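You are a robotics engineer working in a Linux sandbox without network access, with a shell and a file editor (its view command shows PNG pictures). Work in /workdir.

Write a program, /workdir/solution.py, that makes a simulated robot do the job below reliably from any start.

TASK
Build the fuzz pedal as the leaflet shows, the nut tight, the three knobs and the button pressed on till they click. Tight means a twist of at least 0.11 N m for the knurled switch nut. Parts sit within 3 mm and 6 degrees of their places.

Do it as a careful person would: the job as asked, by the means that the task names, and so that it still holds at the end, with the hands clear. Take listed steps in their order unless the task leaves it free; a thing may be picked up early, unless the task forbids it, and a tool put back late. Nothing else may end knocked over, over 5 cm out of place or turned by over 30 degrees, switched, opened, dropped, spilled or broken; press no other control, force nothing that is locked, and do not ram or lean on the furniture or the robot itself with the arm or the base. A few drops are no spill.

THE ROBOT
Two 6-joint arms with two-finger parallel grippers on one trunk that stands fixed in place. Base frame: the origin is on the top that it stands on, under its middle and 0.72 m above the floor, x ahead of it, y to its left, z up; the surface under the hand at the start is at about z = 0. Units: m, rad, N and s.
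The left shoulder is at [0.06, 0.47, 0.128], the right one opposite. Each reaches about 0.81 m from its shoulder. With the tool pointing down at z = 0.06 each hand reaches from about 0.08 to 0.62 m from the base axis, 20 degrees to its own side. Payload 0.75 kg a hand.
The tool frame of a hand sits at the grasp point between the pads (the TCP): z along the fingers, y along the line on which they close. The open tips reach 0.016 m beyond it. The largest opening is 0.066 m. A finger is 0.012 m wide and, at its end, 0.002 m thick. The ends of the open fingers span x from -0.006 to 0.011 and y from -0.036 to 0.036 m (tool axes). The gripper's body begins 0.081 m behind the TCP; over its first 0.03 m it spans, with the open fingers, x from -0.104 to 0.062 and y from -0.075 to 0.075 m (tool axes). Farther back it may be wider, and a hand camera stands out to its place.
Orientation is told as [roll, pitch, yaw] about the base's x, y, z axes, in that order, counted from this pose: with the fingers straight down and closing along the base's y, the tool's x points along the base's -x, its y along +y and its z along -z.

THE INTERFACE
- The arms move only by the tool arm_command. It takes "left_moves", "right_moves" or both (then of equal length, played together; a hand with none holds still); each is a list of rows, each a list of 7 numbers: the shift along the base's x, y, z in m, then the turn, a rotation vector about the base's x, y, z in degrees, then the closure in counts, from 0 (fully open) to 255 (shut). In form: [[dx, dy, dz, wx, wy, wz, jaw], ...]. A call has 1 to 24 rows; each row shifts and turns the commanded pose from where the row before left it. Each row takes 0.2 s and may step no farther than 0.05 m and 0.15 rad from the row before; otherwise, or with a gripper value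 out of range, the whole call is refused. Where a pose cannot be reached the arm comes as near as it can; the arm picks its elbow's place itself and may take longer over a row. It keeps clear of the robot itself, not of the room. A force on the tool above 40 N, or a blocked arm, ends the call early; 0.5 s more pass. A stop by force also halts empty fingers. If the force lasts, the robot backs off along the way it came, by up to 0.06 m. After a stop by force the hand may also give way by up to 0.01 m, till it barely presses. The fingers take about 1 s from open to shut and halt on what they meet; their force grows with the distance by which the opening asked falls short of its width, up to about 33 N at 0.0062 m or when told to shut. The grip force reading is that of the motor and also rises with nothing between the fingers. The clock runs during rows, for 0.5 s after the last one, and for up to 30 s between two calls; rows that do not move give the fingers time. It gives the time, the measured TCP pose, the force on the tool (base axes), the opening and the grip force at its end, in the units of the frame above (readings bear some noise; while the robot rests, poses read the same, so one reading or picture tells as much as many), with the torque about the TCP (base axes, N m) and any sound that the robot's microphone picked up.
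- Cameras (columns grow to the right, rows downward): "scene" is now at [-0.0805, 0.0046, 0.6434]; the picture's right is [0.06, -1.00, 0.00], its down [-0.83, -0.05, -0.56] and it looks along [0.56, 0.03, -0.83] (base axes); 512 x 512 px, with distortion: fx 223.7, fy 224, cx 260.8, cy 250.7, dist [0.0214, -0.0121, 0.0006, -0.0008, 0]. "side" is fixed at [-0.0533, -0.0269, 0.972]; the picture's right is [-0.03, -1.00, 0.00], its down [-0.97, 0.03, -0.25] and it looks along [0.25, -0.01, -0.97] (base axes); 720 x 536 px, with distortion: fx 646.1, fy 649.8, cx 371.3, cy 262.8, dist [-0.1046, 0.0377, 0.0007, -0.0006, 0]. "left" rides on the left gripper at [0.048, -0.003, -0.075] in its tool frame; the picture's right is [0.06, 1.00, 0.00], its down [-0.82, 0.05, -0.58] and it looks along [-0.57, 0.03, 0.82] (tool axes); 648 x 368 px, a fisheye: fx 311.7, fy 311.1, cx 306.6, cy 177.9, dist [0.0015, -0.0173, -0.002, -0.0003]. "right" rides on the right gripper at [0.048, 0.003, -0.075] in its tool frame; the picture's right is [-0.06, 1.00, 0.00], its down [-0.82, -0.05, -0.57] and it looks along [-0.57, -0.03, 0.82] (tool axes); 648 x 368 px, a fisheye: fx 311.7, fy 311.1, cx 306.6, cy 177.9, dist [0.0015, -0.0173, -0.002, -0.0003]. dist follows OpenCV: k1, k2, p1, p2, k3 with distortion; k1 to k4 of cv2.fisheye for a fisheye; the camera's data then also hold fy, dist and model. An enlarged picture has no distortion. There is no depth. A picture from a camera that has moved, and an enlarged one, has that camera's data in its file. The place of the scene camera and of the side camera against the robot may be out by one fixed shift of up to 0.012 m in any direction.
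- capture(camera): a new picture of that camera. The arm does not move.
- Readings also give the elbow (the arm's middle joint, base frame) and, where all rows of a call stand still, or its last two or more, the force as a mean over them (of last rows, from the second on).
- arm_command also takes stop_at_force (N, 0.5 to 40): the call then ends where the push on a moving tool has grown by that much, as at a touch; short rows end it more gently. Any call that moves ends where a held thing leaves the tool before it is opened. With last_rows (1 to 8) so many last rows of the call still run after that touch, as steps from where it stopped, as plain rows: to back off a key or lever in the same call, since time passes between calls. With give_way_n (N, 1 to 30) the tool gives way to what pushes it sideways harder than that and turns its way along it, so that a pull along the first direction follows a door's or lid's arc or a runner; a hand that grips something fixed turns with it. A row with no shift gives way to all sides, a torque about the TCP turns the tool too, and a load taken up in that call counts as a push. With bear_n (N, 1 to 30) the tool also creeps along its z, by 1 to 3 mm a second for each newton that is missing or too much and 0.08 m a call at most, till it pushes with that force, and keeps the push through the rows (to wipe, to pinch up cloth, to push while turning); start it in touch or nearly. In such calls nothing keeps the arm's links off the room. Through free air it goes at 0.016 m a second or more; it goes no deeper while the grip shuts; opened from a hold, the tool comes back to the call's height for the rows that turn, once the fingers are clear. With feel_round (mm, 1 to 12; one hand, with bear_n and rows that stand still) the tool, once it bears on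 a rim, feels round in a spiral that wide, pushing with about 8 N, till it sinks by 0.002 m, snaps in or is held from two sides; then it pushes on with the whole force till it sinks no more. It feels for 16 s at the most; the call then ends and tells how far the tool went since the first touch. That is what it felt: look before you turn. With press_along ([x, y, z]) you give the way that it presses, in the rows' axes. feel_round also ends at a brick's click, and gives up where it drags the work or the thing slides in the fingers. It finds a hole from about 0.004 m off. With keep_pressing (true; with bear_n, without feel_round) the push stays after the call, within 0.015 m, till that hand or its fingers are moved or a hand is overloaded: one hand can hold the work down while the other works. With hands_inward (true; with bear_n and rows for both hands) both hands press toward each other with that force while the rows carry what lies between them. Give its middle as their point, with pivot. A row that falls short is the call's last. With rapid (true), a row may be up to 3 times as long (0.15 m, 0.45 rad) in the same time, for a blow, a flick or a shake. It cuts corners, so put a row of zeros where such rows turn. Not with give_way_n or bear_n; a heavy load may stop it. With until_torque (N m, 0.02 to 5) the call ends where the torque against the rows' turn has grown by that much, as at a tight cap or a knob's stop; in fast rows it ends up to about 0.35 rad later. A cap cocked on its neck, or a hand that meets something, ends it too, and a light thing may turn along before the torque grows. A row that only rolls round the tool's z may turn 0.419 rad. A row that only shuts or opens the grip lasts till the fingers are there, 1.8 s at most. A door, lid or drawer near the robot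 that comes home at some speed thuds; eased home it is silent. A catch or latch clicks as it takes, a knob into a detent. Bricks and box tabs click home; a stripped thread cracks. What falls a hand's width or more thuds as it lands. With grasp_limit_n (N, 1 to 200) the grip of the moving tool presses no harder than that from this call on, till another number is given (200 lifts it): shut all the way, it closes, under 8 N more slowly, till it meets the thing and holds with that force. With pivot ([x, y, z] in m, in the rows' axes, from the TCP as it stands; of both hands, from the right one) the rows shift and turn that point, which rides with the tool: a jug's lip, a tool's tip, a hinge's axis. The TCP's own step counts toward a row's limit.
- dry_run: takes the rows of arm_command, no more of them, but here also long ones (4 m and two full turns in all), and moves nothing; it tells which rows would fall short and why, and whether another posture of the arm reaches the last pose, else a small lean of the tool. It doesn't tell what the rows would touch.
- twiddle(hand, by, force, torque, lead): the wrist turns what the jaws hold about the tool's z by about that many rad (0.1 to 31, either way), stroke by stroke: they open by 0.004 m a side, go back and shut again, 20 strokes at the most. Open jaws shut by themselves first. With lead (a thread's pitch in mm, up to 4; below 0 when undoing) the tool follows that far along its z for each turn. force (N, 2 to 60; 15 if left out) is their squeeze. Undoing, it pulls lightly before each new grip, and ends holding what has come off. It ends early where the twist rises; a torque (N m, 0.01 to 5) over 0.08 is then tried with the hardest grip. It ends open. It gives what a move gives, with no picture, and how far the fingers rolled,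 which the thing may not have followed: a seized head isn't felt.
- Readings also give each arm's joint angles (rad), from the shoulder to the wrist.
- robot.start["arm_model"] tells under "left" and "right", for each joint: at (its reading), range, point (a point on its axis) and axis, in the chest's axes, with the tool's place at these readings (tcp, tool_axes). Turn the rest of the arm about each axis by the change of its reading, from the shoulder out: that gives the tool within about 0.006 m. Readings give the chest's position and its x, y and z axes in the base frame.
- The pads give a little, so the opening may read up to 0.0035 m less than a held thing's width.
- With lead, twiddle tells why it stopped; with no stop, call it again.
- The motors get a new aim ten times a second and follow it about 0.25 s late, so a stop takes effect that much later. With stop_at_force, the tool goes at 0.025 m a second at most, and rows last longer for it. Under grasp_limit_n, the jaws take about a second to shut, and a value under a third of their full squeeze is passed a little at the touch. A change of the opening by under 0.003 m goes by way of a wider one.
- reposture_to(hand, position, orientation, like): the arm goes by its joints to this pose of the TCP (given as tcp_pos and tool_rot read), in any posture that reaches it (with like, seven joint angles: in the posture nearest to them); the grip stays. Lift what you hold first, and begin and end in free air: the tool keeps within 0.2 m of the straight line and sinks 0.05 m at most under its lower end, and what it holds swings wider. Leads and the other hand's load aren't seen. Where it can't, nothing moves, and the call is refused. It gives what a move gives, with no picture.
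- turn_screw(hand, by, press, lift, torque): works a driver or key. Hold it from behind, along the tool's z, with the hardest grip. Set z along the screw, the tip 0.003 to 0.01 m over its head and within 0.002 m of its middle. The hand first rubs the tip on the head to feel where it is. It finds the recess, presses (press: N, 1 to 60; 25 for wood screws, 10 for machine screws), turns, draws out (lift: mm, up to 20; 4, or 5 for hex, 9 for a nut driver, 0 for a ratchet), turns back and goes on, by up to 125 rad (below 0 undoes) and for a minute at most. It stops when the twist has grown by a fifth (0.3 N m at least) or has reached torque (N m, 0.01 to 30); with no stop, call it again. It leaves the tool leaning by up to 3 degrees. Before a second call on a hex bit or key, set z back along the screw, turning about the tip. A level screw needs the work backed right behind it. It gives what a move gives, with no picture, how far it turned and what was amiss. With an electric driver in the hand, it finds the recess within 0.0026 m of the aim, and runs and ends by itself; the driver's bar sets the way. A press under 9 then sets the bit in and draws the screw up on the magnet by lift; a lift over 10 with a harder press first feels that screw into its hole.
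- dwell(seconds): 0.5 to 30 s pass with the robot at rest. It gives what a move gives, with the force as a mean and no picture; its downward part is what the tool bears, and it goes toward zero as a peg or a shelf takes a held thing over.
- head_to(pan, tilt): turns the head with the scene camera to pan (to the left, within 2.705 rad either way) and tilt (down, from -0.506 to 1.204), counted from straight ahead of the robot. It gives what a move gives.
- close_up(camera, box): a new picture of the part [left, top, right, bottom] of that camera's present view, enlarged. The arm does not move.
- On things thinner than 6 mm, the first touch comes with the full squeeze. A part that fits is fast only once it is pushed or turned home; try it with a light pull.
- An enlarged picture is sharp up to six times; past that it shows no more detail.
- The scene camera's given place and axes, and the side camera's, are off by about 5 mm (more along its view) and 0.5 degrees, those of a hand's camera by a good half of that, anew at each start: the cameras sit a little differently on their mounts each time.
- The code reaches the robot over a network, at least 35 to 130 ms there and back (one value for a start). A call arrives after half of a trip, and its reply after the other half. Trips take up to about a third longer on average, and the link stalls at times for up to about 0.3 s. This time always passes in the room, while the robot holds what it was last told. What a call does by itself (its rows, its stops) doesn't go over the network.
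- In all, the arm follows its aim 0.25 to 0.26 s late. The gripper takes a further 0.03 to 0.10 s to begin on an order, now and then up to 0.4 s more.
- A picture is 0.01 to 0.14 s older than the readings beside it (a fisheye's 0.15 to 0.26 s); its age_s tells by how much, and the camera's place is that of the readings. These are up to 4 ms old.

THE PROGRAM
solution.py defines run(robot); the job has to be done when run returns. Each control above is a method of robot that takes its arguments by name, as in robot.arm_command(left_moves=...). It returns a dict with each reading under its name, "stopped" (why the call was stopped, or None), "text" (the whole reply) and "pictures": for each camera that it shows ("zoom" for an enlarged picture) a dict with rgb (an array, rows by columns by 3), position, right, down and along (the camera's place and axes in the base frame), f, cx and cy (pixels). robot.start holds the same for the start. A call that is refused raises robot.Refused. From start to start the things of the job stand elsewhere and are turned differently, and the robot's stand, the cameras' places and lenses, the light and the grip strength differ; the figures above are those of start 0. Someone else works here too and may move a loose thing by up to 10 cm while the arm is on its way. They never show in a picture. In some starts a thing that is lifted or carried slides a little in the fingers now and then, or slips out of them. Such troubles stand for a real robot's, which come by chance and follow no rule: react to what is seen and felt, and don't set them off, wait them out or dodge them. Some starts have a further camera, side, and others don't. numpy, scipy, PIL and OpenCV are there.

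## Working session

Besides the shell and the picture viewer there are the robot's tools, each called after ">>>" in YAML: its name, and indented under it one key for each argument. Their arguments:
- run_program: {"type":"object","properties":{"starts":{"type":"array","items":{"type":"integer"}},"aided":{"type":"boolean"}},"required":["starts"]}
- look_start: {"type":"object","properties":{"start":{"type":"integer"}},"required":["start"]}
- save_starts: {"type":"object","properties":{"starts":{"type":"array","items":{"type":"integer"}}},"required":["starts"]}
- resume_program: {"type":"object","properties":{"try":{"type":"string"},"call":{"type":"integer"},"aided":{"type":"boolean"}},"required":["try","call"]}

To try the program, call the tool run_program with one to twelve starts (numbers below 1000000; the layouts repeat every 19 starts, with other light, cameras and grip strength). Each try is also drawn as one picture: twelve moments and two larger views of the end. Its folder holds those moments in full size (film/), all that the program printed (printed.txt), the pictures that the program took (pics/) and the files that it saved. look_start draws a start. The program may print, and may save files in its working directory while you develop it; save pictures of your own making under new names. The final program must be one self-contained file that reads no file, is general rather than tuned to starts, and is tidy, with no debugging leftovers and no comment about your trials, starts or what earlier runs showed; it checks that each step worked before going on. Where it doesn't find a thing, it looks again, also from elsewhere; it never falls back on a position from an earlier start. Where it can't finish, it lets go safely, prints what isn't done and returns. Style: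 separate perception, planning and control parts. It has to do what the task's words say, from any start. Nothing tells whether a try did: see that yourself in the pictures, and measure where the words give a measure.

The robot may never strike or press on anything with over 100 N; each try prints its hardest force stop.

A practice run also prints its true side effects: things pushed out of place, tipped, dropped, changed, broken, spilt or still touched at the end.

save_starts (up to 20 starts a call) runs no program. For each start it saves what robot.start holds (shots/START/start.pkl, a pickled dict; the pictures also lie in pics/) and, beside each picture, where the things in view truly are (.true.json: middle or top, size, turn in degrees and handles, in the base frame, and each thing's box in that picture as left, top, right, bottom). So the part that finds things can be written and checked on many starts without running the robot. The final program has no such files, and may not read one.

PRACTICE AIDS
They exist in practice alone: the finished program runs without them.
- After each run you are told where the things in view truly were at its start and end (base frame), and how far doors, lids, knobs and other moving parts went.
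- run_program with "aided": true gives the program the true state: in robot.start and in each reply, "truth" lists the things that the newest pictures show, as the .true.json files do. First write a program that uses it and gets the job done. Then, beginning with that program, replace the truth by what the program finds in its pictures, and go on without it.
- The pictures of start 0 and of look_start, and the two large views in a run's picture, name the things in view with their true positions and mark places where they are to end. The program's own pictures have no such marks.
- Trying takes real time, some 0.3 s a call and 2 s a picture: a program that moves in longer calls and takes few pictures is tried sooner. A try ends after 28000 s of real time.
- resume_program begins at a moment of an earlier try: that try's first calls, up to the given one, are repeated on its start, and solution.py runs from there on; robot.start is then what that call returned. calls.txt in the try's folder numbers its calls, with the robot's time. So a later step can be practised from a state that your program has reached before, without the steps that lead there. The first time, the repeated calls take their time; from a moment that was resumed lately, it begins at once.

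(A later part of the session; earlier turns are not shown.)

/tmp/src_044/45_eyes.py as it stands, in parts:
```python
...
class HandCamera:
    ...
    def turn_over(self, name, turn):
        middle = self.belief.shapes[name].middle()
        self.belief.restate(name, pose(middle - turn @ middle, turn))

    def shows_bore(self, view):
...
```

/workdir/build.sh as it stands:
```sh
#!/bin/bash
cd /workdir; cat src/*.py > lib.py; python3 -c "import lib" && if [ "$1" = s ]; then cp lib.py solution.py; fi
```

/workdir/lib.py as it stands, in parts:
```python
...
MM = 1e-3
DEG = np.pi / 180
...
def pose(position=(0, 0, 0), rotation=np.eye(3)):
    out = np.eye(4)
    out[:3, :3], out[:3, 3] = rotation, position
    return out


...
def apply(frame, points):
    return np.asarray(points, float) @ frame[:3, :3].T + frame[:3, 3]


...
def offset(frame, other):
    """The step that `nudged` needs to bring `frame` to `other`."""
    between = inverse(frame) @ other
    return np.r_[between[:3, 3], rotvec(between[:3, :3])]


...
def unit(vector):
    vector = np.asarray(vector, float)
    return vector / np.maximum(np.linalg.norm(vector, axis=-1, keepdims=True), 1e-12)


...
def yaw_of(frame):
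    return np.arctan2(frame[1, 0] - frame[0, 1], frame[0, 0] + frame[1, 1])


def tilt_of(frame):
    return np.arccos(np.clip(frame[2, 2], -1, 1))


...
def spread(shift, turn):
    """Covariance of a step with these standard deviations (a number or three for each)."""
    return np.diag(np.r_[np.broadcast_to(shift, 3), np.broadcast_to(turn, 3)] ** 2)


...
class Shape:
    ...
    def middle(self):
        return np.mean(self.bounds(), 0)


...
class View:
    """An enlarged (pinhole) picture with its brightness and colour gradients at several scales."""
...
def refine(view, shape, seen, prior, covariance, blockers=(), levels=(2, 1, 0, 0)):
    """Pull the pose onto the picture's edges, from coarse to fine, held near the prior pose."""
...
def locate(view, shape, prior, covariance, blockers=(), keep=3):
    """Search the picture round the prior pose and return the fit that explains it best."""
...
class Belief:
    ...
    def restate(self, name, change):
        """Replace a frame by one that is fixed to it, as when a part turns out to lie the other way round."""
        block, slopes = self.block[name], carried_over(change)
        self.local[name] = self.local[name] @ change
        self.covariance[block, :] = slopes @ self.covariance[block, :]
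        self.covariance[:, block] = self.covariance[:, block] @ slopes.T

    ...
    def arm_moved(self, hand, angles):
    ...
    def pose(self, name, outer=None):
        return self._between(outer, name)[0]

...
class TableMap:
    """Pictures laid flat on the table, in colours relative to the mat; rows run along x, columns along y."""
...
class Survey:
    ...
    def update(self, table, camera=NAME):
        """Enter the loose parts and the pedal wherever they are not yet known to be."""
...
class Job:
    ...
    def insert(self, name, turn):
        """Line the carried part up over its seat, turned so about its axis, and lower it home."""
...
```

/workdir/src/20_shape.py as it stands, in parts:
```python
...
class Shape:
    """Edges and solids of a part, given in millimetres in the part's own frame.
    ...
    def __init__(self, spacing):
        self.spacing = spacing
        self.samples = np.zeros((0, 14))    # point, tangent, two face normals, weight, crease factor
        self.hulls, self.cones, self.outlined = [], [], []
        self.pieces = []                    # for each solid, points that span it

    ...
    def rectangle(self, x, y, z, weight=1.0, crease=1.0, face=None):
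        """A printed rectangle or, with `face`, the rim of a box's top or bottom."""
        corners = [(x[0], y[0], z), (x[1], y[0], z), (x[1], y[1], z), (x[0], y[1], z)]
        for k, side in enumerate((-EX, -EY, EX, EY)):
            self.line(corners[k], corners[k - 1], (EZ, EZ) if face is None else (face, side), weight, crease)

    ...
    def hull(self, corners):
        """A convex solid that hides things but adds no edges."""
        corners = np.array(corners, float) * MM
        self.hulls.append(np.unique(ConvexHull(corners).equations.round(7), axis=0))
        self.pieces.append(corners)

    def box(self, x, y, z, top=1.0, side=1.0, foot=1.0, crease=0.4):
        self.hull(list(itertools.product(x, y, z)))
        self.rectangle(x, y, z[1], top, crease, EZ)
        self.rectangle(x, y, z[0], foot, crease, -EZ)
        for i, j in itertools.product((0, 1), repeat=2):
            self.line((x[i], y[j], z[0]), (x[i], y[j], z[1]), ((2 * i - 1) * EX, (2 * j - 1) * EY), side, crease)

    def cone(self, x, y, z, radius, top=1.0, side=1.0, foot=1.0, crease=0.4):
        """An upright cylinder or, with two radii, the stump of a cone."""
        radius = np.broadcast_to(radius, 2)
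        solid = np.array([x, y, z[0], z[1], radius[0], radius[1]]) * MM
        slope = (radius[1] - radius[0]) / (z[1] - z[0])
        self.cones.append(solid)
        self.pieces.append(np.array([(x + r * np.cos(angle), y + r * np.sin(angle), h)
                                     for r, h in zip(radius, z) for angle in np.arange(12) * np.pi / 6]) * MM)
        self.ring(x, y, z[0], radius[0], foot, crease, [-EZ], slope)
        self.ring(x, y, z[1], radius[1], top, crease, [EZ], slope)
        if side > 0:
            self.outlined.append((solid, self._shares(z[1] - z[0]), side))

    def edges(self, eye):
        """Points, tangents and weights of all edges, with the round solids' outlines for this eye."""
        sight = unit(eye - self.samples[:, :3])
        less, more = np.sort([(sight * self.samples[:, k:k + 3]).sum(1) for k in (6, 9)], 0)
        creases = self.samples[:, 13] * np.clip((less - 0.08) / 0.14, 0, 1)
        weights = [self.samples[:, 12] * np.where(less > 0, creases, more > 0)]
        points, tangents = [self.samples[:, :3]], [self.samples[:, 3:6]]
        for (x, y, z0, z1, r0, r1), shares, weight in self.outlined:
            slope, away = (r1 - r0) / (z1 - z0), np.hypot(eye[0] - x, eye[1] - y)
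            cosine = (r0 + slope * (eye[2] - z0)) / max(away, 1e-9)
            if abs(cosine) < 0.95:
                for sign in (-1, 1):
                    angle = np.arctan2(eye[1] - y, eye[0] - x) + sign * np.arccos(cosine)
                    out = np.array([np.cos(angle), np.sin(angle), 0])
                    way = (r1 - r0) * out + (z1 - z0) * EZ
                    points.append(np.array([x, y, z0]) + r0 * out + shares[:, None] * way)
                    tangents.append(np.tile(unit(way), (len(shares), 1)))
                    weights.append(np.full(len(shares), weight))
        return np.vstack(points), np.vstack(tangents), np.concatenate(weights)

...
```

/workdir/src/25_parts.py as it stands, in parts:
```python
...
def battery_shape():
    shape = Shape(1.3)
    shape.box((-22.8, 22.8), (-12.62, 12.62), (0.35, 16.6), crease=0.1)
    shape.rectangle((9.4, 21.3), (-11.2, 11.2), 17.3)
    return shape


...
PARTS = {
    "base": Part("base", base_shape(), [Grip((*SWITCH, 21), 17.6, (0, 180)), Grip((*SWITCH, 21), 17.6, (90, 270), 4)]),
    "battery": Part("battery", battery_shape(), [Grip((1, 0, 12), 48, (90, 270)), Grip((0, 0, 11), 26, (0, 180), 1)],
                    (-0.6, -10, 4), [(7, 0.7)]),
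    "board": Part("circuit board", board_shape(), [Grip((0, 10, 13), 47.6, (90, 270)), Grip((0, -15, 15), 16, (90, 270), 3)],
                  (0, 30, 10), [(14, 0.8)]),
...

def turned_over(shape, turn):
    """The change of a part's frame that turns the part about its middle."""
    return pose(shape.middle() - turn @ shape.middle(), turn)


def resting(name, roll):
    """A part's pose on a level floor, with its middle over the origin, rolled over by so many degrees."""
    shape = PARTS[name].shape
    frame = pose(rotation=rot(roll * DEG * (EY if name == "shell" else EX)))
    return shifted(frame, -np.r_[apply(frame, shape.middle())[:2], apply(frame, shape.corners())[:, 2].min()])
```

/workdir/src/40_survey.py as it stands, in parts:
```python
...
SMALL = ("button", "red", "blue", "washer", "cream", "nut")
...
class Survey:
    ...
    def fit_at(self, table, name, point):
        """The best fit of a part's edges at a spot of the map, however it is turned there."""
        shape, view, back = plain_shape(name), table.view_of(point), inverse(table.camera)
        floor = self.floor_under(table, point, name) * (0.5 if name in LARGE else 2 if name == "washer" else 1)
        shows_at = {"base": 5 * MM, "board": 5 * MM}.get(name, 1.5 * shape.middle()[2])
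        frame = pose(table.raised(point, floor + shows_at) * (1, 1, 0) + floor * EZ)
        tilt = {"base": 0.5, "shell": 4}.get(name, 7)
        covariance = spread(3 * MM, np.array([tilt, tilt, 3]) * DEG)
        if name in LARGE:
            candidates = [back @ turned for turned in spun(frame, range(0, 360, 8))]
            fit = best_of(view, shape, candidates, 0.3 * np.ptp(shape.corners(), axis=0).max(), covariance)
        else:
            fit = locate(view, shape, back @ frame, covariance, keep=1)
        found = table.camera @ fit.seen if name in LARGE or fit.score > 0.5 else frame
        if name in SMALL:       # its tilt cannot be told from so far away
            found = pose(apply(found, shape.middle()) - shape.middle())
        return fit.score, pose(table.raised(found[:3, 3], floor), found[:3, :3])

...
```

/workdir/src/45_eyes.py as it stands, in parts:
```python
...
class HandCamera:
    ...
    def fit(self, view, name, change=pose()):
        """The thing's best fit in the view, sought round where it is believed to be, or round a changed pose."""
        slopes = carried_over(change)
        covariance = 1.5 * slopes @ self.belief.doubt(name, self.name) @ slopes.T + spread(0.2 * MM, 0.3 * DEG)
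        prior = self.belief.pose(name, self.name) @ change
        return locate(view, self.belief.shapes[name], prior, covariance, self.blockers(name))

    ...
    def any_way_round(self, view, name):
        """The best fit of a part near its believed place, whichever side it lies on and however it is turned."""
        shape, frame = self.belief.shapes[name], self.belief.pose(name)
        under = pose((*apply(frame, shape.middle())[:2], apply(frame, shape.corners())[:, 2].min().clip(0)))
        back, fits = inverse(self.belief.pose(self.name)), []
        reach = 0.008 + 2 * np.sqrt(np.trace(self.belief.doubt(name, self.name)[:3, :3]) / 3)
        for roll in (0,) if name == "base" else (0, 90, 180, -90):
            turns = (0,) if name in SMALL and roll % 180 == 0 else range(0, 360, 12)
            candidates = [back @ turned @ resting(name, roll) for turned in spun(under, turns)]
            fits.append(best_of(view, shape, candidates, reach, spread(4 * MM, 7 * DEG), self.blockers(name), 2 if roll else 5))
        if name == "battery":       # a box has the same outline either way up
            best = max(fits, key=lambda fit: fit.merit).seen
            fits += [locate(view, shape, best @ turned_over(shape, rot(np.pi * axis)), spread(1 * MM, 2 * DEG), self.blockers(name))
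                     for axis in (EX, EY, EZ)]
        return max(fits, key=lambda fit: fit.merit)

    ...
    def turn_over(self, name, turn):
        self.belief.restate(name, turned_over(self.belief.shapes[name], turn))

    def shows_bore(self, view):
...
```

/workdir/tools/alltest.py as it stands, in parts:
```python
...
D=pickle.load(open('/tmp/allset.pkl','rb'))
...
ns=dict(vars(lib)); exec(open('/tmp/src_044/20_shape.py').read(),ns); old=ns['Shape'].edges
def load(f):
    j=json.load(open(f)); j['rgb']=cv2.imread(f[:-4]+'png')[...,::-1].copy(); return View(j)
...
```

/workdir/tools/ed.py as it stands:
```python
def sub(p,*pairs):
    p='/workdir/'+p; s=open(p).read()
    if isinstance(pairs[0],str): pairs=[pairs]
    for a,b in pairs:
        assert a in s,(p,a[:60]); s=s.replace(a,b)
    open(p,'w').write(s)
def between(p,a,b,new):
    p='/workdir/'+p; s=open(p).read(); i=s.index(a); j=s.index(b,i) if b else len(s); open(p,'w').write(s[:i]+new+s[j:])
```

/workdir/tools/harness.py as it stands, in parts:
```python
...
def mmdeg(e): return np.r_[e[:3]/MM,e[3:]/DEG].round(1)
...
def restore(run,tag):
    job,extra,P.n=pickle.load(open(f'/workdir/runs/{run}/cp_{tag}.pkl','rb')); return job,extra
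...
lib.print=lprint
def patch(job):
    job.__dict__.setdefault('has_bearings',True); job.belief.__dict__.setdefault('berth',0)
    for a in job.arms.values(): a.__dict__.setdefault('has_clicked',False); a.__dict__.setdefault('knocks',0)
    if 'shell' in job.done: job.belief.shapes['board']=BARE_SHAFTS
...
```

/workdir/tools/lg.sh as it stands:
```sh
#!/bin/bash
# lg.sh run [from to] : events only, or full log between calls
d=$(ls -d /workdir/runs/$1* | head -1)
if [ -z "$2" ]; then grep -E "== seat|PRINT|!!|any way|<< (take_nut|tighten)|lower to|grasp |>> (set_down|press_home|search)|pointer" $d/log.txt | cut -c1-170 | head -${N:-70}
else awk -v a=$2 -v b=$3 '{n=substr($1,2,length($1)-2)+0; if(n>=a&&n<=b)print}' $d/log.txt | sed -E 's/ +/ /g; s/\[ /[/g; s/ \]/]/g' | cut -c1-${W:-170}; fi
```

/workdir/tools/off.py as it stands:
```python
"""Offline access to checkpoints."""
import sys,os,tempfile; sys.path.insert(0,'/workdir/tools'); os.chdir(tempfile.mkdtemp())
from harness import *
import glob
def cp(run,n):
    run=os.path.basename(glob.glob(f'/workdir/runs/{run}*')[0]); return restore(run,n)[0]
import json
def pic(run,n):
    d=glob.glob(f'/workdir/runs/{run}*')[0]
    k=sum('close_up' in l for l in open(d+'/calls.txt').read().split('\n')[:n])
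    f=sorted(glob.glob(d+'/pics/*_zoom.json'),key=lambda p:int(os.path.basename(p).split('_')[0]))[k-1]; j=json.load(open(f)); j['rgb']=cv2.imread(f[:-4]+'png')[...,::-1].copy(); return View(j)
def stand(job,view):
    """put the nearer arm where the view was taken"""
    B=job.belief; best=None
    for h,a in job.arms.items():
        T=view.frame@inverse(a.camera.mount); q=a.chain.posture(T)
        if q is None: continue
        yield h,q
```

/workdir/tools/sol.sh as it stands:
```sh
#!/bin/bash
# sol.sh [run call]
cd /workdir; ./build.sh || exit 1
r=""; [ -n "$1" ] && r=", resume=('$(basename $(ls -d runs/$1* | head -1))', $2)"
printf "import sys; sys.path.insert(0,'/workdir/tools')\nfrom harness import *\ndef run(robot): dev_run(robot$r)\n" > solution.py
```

View /workdir/v/a.jpg

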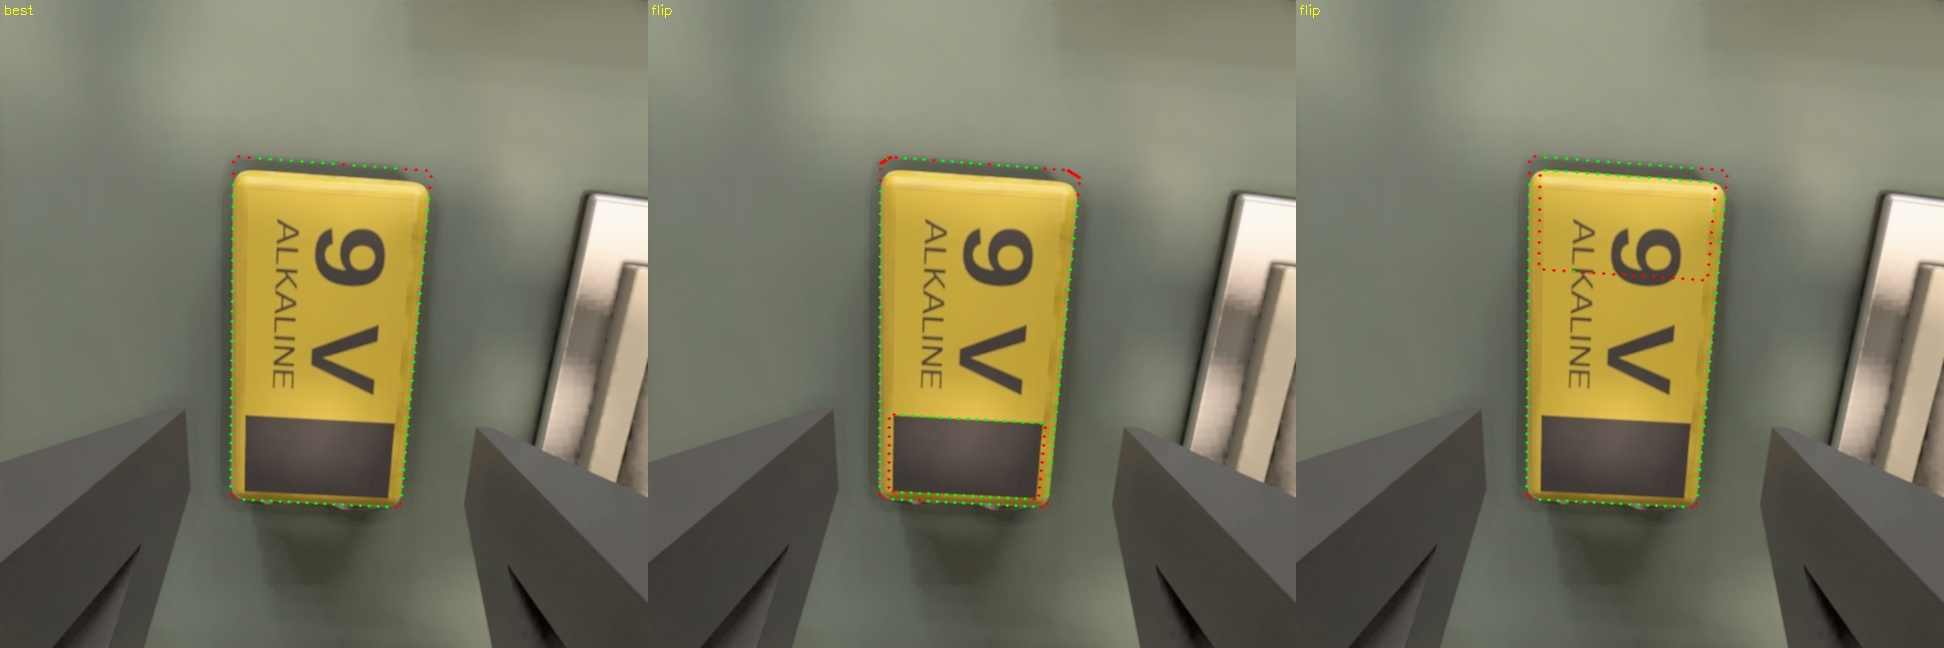

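```bash
cd /workdir && python3 - <<'E'
import sys; sys.path.insert(0,'tools')
from ed import *
sub('src/20_shape.py',('''        self.samples = np.zeros((0, 14))    # point, tangent, two face normals, weight, crease factor
''','''        self.samples = np.zeros((0, 14))    # point, tangent, two face normals, weight, crease factor
        self.rounding = np.zeros(0)         # for the first samples, the radius by which their edge is rounded
'''),('''    def cone(self, x, y, z''','''    def rounded_box(self, x, y, z, radius):
        """A box with rounded edges, of which only the outlines show; it has to be the shape's first piece."""
        inner = [(low + radius, high - radius) for low, high in (x, y, z)]
        self.box(*inner, crease=0)
        self.rounding = np.full(len(self.samples), radius * MM)
        self.hulls, self.pieces = [], []
        self.hull([corner + sign * radius * axis for corner in itertools.product(*inner) for axis in np.eye(3) for sign in (-1, 1)])

    def cone(self, x, y, z'''),('''        points, tangents = [self.samples[:, :3]], [self.samples[:, 3:6]]
''','''        points, tangents = [self.samples[:, :3].copy()], [self.samples[:, 3:6]]
        rounded = slice(len(self.rounding))
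        aside = unit(np.cross(sight[rounded], tangents[0][rounded]))
        outward = np.sign((aside * (self.samples[rounded, 6:9] + self.samples[rounded, 9:12])).sum(1))
        points[0][rounded] += aside * (outward * self.rounding)[:, None]
'''))
sub('tools/alltest.py',"def load(f):","Shape.rounding=np.zeros(0)\ndef load(f):")
E
./build.sh; cat > /tmp/b.py <<'E'
import sys; sys.path.insert(0,'/workdir/tools')
from alltest import *
I=[k for k,d in enumerate(D) if d[1].startswith('battery')]; V={k:load(D[k][3]) for k in I}
def mk(r,L=23,W=13,H=17,lab=(9.4,21.3,11.2,17.3)):
    s=Shape(1.3)
    if r: s.rounded_box((-L,L),(-W,W),(0,H),r)
    else: s.box((-22.8,22.8),(-12.62,12.62),(.35,16.6),crease=.1)
    s.rectangle(lab[:2],(-lab[2],lab[2]),lab[3]); return s
S={}
for k in I:
    tag,name,sh,f,prior,doubt,bl=D[k]; S[k]=locate(V[k],mk(1.7),prior,1.5*doubt+spread(.2*MM,.3*DEG),bl).seen
def ev(sh):
    o=[]
    for k in I:
        tag,name,_,f,prior,doubt,bl=D[k]; ft=refine(V[k],sh,S[k],prior,1.5*doubt+spread(.2*MM,.3*DEG),bl,(0,0)); o.append(ft.score)
    return np.array(o)
if __name__=='__main__':
  for r in (0,1,1.5,2,2.5): o=ev(mk(r)); print(r,o.mean().round(3),np.percentile(o,[5,25,50]).round(2))
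  from scipy.optimize import minimize
  p=np.array([1.7,23,13,17,9.4,21.3,11.2,17.3]); f=lambda p:ev(mk(p[0],p[1],p[2],p[3],tuple(p[4:]))).mean(); best=f(p)
  for step in (.2,.1):
    for j in (0,1,3,4,5,6,7):
        for s in (step,-step):
            while True:
                q=p.copy(); q[j]+=s; v=f(q)
                if v>best+.001: p,best=q,v
                else: break
    print(p,best)
E
export OMP_NUM_THREADS=1; time python3 /tmp/b.py
```

```text
0 0.787 [0.67 0.76 0.79]
1 0.88 [0.78 0.86 0.89]
1.5 0.838 [0.76 0.81 0.84]
2 0.74 [0.65 0.7  0.73]
2.5 0.725 [0.63 0.68 0.72]
[ 1.1 23.2 13.  17.   9.4 21.3 11.2 17.3] 0.9085275023480309
[ 1.1 23.1 13.  17.   9.4 21.3 11.2 17.3] 0.915444579095748
real	0m45.758s
user	0m38.049s
sys	0m7.636s
```

```bash
cd /workdir && python3 - <<'E'
import sys; sys.path.insert(0,'tools')
from ed import *
sub('src/25_parts.py','shape.box((-22.8, 22.8), (-12.62, 12.62), (0.35, 16.6), crease=0.1)','shape.rounded_box((-23.1, 23.1), (-13, 13), (0, 17), 1.1)')
between('src/45_eyes.py','        if name == "battery":       # a box','        return max(fits, key=lambda fit: fit.merit)','')
sub('src/45_eyes.py','''        self.belief.restate(name, turned_over(self.belief.shapes[name], turn))
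''','''        middle = self.belief.shapes[name].middle()
        self.belief.restate(name, pose(middle - turn @ middle, turn))
''')
between('src/25_parts.py','def turned_over','def resting','')
sub('tools/harness.py',"def patch(job):","def patch(job):\n    for n,s in job.belief.shapes.items(): s.__dict__.setdefault('rounding',np.zeros(0))\n    if 'battery' in job.belief.shapes: job.belief.shapes['battery']=PARTS['battery'].shape")
E
grep -n "any_way_round" -A14 src/45_eyes.py | head -16; ./build.sh; cat > /tmp/h.py <<'E'
import sys; sys.path.insert(0,'/workdir/tools')
from off import *
job=cp('044_start51',108); patch(job); B=job.belief; cam=job.arm.camera
v=pic('044_start51',108); q=dict(stand(job,v))[job.arm.hand]; B.arm_moved(job.arm.hand,q)
f=cam.any_way_round(v,'battery'); print(f.score,f.merit,mmdeg(offset(pose(),B.pose(cam.name)@f.seen)))
E
python3 /tmp/h.py; ls tools shots | head -70
```

```text
142:    def any_way_round(self, view, name):
143-        """The best fit of a part near its believed place, whichever side it lies on and however it is turned."""
144-        shape, frame = self.belief.shapes[name], self.belief.pose(name)
145-        under = pose((*apply(frame, shape.middle())[:2], apply(frame, shape.corners())[:, 2].min().clip(0)))
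146-        back, fits = inverse(self.belief.pose(self.name)), []
147-        reach = 0.008 + 2 * np.sqrt(np.trace(self.belief.doubt(name, self.name)[:3, :3]) / 3)
148-        for roll in (0,) if name == "base" else (0, 90, 180, -90):
149-            turns = (0,) if name in SMALL and roll % 180 == 0 else range(0, 360, 12)
150-            candidates = [back @ turned @ resting(name, roll) for turned in spun(under, turns)]
151-            fits.append(best_of(view, shape, candidates, reach, spread(4 * MM, 7 * DEG), self.blockers(name), 2 if roll else 5))
152-        return max(fits, key=lambda fit: fit.merit)
153-
154-    def colour_of(self, view, name, seen):
155-        """The knob or button whose hue a fitted part has, against that of the whole picture."""
156-        shape = self.belief.shapes[name]
--
0.8024258078416291 100.87086700142699 [305.9  14.8  -2.1   0.4   0.   90.5]
shots:
0
1
10
11
12
13
14
15
16
17
18
2
3
4
5
6
7
8
9

tools:
__pycache__
allset.py
alltest.py
an1.py
an2.py
an3.py
an4.py
calib0.py
calib1.py
dev.py
drop.sh
ed.py
fing.py
harness.py
lg.sh
mont.py
mv.py
nut.py
off.py
pshapes.py
sdata.py
shellset.py
shelltest.py
shellview.py
sol.sh
sum.sh
t_col.py
t_col2.py
t_dbg.py
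t_delta.py
t_fing.py
t_first.py
t_k.py
t_map.py
t_mic.py
t_plan.py
t_push.py
t_replay.py
t_route.py
t_sag.py
t_stiff.py
t_survey.py
tz.py
tz2.py
viz.py
```

```bash
cd /workdir && cat tools/t_survey.py tools/sdata.py | head -70
```

```text
import sys,time; sys.path.insert(0,'/workdir/tools')
from sdata import *; from viz import *
np.set_printoptions(linewidth=200,suppress=True,precision=2)
TRUE={'base':'pedal base','battery':'block battery','board':'circuit board','shell':'pedal shell','washer':'nylon washer','nut':'knurled switch nut','button':'footswitch button','red':'red pedal knob','cream':'cream pedal knob','blue':'blue pedal knob'}
D=load_all()
for k,(pics,T,st) in D.items():
    if sys.argv[1:] and not any(a in k for a in sys.argv[1:]): continue
    t0=time.time(); S=Survey.__new__(Survey); B=S.belief=Belief(); S.back=np.inf; S.mistaken=[]; S.rough=set()
    V=[View(p) for p in pics[1:-1]]; B.place(S.NAME,None,V[0].frame,spread(8*MM,.5*DEG)); [(B.shapes.__setitem__(n,s),B.place(n,None,pose(p),spread(1e-4,1e-4))) for n,s,p in ((FEET[2],pillar((48,0,30)),(0,0,0)),(FEET[0],pillar((115,0,20),(80,20,190)),(.06,.47,0)),(FEET[1],pillar((115,0,20),(80,20,190)),(.06,-.47,0)))]; S.picture=lambda pts:View(pics[-1])
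    M=TableMap(V,V[0].frame); S.furnish(M); E={}; bad=[]; S.update(M)
    for n in LARGE+SMALL:
        if n not in B.shapes: bad.append(n+' missing'); continue
        F=B.pose(n); t=T[TRUE[n]]; E[n]=(apply(F,PARTS[n].shape.middle())-t['centre'])[:2]*1000
        if n in LARGE:
            dy=wrap(yaw_of(F)-t['yaw']*DEG)/DEG; dt=tilt_of(F)/DEG-t['tilt']
            if abs(dy)>6 or abs(dt)>10: bad.append(f'{n} yaw {dy:.0f} tilt {tilt_of(F)/DEG:.0f}/{t["tilt"]}')
    m=np.median(list(E.values()),0)
    bad+=[f'{n} {(e-m).round()}' for n,e in E.items() if np.hypot(*(e-m))>6]
    lf=T.get('pedal leaflet',T.get('pickup leaflet'))['centre'][0]-.097
    tr=[(np.ptp(B.shapes[n].corners(),axis=0)[:2]*1000).round().astype(int).tolist() for n in B.shapes if n.startswith('tray')]
    print(k,f'{time.time()-t0:.0f}s off',m.round(),'back',round((S.back-lf)*1000-m[0]),'mic',((B.pose('microphone')[:2,3]-T['boom microphone']['centre'][:2])*1000-m).round(),tr,bad)
import sys,pickle,json,glob,os; sys.path.insert(0,'/workdir')
import numpy as np
def load_all():
    """{tag:(pics [whole,t1,t2,t3,upper], truth dict, start)}"""
    out={}
    for f in sorted(glob.glob('/workdir/runs/*/survey.pkl')):
        out[f.split('/')[-2]]=pickle.load(open(f,'rb'))
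    return out
```

```bash
cd /workdir && export OMP_NUM_THREADS=1; ls runs/*/survey.pkl | wc -l; time python3 tools/t_survey.py 2>&1 | cut -c1-170 | tail -45
```

```text
12
Traceback (most recent call last):
  File "/workdir/tools/t_survey.py", line 21, in <module>
    print(k,f'{time.time()-t0:.0f}s off',m.round(),'back',round((S.back-lf)*1000-m[0]),'mic',((B.pose('microphone')[:2,3]-T['boom microphone']['centre'][:2])*1000-m).roun
                                                          ~~~~~^^^^^^^^^^^^^^^^^^^^^^^
OverflowError: cannot convert float infinity to integer
real	0m9.795s
user	0m9.152s
sys	0m0.592s
```

```bash
cd /workdir && sed -i 's/^def cp(run,n):/Shape.rounding=np.zeros(0)\ndef cp(run,n):/' tools/off.py && cat > tools/t_survey.py <<'E'
import sys,re; sys.path.insert(0,'/workdir/tools')
from off import *
from multiprocessing import Pool
def table(f):
    vs,cam=pickle.load(open(f,'rb'))
    return TableMap([View(dict(rgb=r,f=ff,cx=c[0],cy=c[1],position=T[:3,3],right=T[:3,0],down=T[:3,1],along=T[:3,2])) for r,ff,c,T in vs],cam)
def one(d):
    cv2.setNumThreads(1); run=os.path.basename(d)
    maps=sorted(int(f[4:-4]) for f in os.listdir(d) if f.startswith('map_'))
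    if not maps or not os.path.exists(f'{d}/cp_{maps[0]}.pkl'): return run+' -'
    job=restore(run,maps[0])[0]; B=job.belief; old={n:B.pose(n) for n in PARTS if n in B.shapes}
    for n in PARTS: B.shapes.pop(n,None)
    t=time.process_time(); job.survey.update(table(f'{d}/map_{maps[0]}.pkl')); bad=[]
    for n in PARTS:
        if (n in B.shapes)!=(n in old): bad.append(f'{n} {"new" if n in B.shapes else "LOST"}')
        elif n in old:
            e=mmdeg(offset(old[n],B.pose(n)))
            if np.abs(e).max()>4: bad.append(f'{n} {e} tilt {tilt_of(old[n])/DEG:.0f}->{tilt_of(B.pose(n))/DEG:.0f}')
    return f'{run} {time.process_time()-t:.0f}s {bad}'
if __name__=='__main__':
    with Pool(2) as p:
        for l in p.imap(one,sorted(sum((glob.glob(f'/workdir/runs/{r}*') for r in sys.argv[1:]),[]))): print(l)
E
export OMP_NUM_THREADS=1; time python3 tools/t_survey.py 037 039 040 041 042 044 2>&1 | cut -c1-200
```

```text
037_start25 10s []
037_start31 9s ['nut [-1.   1.2  0.7 17.6 16.4 -0. ] tilt 24->0', 'cream [-3.8 -0.5  2.1 -4.  28.2  0. ] tilt 28->0', 'blue [ 0.6  0.4  0.1  2.8 -4.5  0. ] tilt 5->0']
037_start32 8s ['button [ -2.2  -1.4   1.1 -12.5  18.8   0. ] tilt 23->0']
037_start33 7s ['shell [-4.6 -0.5  0.7 -1.1  9.2  0. ] tilt 8->1', 'cream [-2.6  3.6  3.  27.9 19.8 -0. ] tilt 34->0']
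037_start34 9s ['cream [-2.1  2.5  1.4 18.1 15.4 -0.2] tilt 24->0', 'blue [-0.6  0.3  0.1  1.9  4.1 -0. ] tilt 5->0', 'button [ 0.4 -0.2  0.  -2.7 -4.6 -0. ] tilt 5->0']
037_start36 8s ['red [-0.6  0.2  0.1  1.5  4.4  0. ] tilt 5->0', 'cream [-4.3  5.7  4.7 26.8 19.7 -0. ] tilt 33->0']
039_start10 11s ['nut [-1.  -0.   0.2 -0.2 14.   0. ] tilt 14->0']
039_start12 11s ['cream [-3.9 -0.6  2.3 -4.5 29.6  0. ] tilt 30->0']
039_start13 8s ['button [ -2.3  -1.2   1.1 -11.1  20.1  -0. ] tilt 23->0']
039_start14 7s ['shell [-4.6 -0.4  0.7 -0.9  9.3  0. ] tilt 9->1', 'cream [-2.6  3.7  3.2 29.1 20.2 -0.5] tilt 35->0']
039_start17 7s []
039_start27 7s ['red [-0.8  0.1  0.1  0.9  5.4  0. ] tilt 5->0']
039_start31 7s ['nut [-1.1  1.1  0.7 17.6 17.   0.1] tilt 24->0', 'cream [-3.8 -0.6  2.1 -4.3 28.2  0. ] tilt 29->0', 'blue [ 0.6  0.4  0.1  2.9 -4.7  0. ] tilt 6->0']
039_start8 8s ['battery [-0.   1.6  0.1  7.6  0.1 -0.3] tilt 5->3']
040_start25 8s []
040_start31 8s ['nut [-1.1  1.1  0.7 17.7 17.   0.1] tilt 24->0', 'cream [-3.8 -0.6  2.1 -4.3 28.2  0. ] tilt 29->0', 'blue [ 0.6  0.4  0.1  2.9 -4.5  0. ] tilt 5->0']
040_start38 10s ['button [-2.3 -0.7  0.9 -5.6 19.6  0. ] tilt 20->0']
040_start39 7s ['cream [-0.5 -1.2  0.2 -8.9  3.3 -0. ] tilt 9->0', 'button [-1.4 -0.1  0.4 -1.2 15.5 -0. ] tilt 16->0']
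040_start40 8s ['cream [ 0.2  0.6  0.   4.2 -1.6 -0. ] tilt 4->0']
040_start41 7s ['red [-0.6  0.1  0.   0.7  4.3  0. ] tilt 4->0']
041_start42 13s []
041_start43 15s ['nut [-1.4  1.4  1.1 20.  20.9  0.1] tilt 29->0', 'red [ 0.5  0.7  0.1  4.9 -3.4 -0. ] tilt 6->0', 'cream [ 0.   1.1  0.2  8.  -0.6 -0.1] tilt 8->0', 'button [ 0.4  0.2  0.   1.7 -4.5
041_start45 12s ['battery [ 1.7  9.1  1.6 35.  -5.6 -0.8] tilt 10->26', 'blue [ 0.7  0.1  0.1  0.6 -4.8 -0. ] tilt 5->0', 'button [  1.7  -0.1   0.7  -1.2 -23.3   0. ] tilt 23->0']
041_start46 10s []
041_start47 8s ['red [-3.9  0.7  2.3  5.  29.5  0. ] tilt 30->0', 'cream [ 0.3  0.7  0.1  4.7 -2.6 -0. ] tilt 5->0']
041_start48 8s []
042_start49 9s []
042_start51 7s []
042_start52 9s ['shell [-4.6 -0.4  0.7 -0.7  9.2  0.1] tilt 9->2']
042_start53 8s []
042_start54 8s ['battery [ 2.5 -0.1  0.2 -0.9 -8.2  3.9] tilt 5->4']
042_start55 8s []
044_start51 7s ['battery [ 0.2 -1.6  0.1 -8.1 -1.  -0.6] tilt 16->17']
044_start53 8s []
044_start54 8s ['battery [ 2.6 -0.3  0.2 -2.6 -8.3  4.2] tilt 5->4']
044_start56 8s []
044_start68 8s []
044_start71 7s []
real	2m44.061s
user	5m16.567s
sys	0m6.833s
```

```bash
cd /workdir && python3 - <<'E'
import json,glob
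for s in range(19):
    T={}
    for f in glob.glob(f'shots/{s}/pics/*.true.json')+glob.glob(f'shots/{s}/*.true.json'):
        j=json.load(open(f))
        for t in (j if isinstance(j,list) else j.get('things',j.get('truth',[]))): T[t['name']]=t
    print(s,[(n,t['tilt']) for n,t in T.items() if t.get('tilt',0)>2 and 'leaflet' not in n])
E
W=170 tools/lg.sh 041_start45 0 110 | grep -E "battery" | head; W=170 tools/lg.sh 044_start51 0 95 | grep -E "battery" | head
```

```text
0 [('block battery', 23), ('circuit board', 14), ('pedal shell', 5), ('boom microphone', 180)]
1 [('circuit board', 12), ('pedal shell', 8), ('cream pedal knob', 90), ('boom microphone', 180)]
2 [('circuit board', 12), ('boom microphone', 180)]
3 [('boom microphone', 180)]
4 [('block battery', 15), ('boom microphone', 180)]
5 [('block battery', 14), ('boom microphone', 180)]
6 [('boom microphone', 180)]
7 [('pedal shell', 9), ('footswitch button', 27), ('boom microphone', 180)]
8 [('boom microphone', 180)]
9 [('pedal shell', 9), ('boom microphone', 180)]
10 [('circuit board', 12), ('boom microphone', 180)]
11 [('pedal shell', 8), ('footswitch button', 25), ('boom microphone', 180)]
12 [('pedal shell', 6), ('boom microphone', 180)]
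13 [('boom microphone', 180)]
14 [('boom microphone', 180)]
15 [('circuit board', 18), ('pedal shell', 6), ('boom microphone', 180)]
16 [('circuit board', 8), ('boom microphone', 180)]
17 [('circuit board', 11), ('pedal shell', 8), ('boom microphone', 180)]
18 [('circuit board', 10), ('pedal shell', 8), ('knurled switch nut', 26), ('boom microphone', 180)]
[20] survey base [14 0 0] battery [10 2 -1] board [20 0 0] shell [27 13 -8] washer [16 -4 0] nut [18 -2 0] red [15 2 0] cream [16 -9 0] blue [14 -5 0] button [21 -4 -6] 1
[36] survey base [2 -1 0] battery [1 2 -1] board [8 0 0] shell [16 11 -8] washer [6 -3 0] nut [7 -2 0] red [5 1 0] cream [6 -8 0] blue [4 -5 0] button [10 -4 -6] 27.6s
[43] == step battery t=78
[43] >> pick battery
[43] grasp battery ('left', 'cost 1.6 open 62 z in part', array([0., 0., -1.]), 'cam side', array([0.8, 0.6])) 0.3s
[44] >> recognise battery
[45] fit battery 0.66 112 chi 1785 f991 innov [2.4 -0.1 -0.1 1.7 15.3 -177.6] sd [5.7 6.1 4. 8. 8. 4.2] 1.2s
[45] fit battery 0.83 140 chi 2 f991 innov [2.4 -0.1 -0.4 10.2 -1.4 1.8] sd [5.7 6.1 4. 8. 8. 4.2] 1.3s
[45] grasp battery ('left', 'cost 1.3 open 62 z in part', array([0., 0., -1.]), 'cam side', array([0.7, 0.7])) 0.6s
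[47] fit battery 0.77 129 chi 2 f1085 innov [0.5 -0. 0.4 0.5 -0.3 0.1] sd [1.7 1.6 1.1 0.4 0.6 0.4] 0.7s
[21] survey base [-2 1 0] battery [-9 5 -1] board [-2 11 -4] shell [-6 17 -4] washer [-6 2 0] nut [-5 7 0] red [-4 -4 0] cream [-5 6 0] blue [-9 9 0] button [-11 7 -1] 10
[29] >> recognise battery
[30] fit battery 0.65 111 chi 1422 f495 innov [6.7 4.4 -3.3 19.4 2. 178.7] sd [16.3 16.4 12.8 8.4 8.4 4.9] 0.3s
[30] fit battery 0.84 142 chi 3 f495 innov [6.3 4.5 -4.2 -4.7 12.4 0.5] sd [16.3 16.4 12.8 8.4 8.4 4.9] 0.1s
[40] survey base [-3 -4 0] battery [-9 1 -2] board [-5 0 -3] shell [-6 11 -4] washer [-7 -3 0] nut [-6 1 0] red [-5 -8 0] cream [-6 1 0] blue [-9 4 0] button [-11 2 -1] 1
[78] == step battery t=129
[78] >> pick battery
[78] grasp battery ('left', 'cost 7.2 open 62 z in part', array([-0. , -0.34, -0.94]), 'cam side', array([-0.2, 0.9])) 0.8s
[80] fit battery 0.78 128 chi 6 f1174 innov [1.4 -3.1 -0.3 0.7 0.2 0.8] sd [2.5 3.3 2.3 0.8 0.7 0.6] 0.1s
[80] grasp battery ('left', 'cost 11.4 open 40 z in part', array([-0.17, 0. , -0.98]), 'cam side', array([-1. , -0.2])) 1.0s
```

```bash
cd /workdir && python3 - <<'E'
import sys; sys.path.insert(0,'tools')
from ed import *
sub('src/40_survey.py','''        if name in SMALL:       # its tilt cannot be told from so far away
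            found = pose(apply(found, shape.middle()) - shape.middle())
''','''        if name in (*SMALL, "battery"):     # its tilt cannot be told from so far away
            found = pose(apply(found, shape.middle()) - shape.middle(), rot(yaw_of(found) * EZ))
''')
E
tools/sol.sh; cat solution.py
```

```text
import sys; sys.path.insert(0,'/workdir/tools')
from harness import *
def run(robot): dev_run(robot)
```

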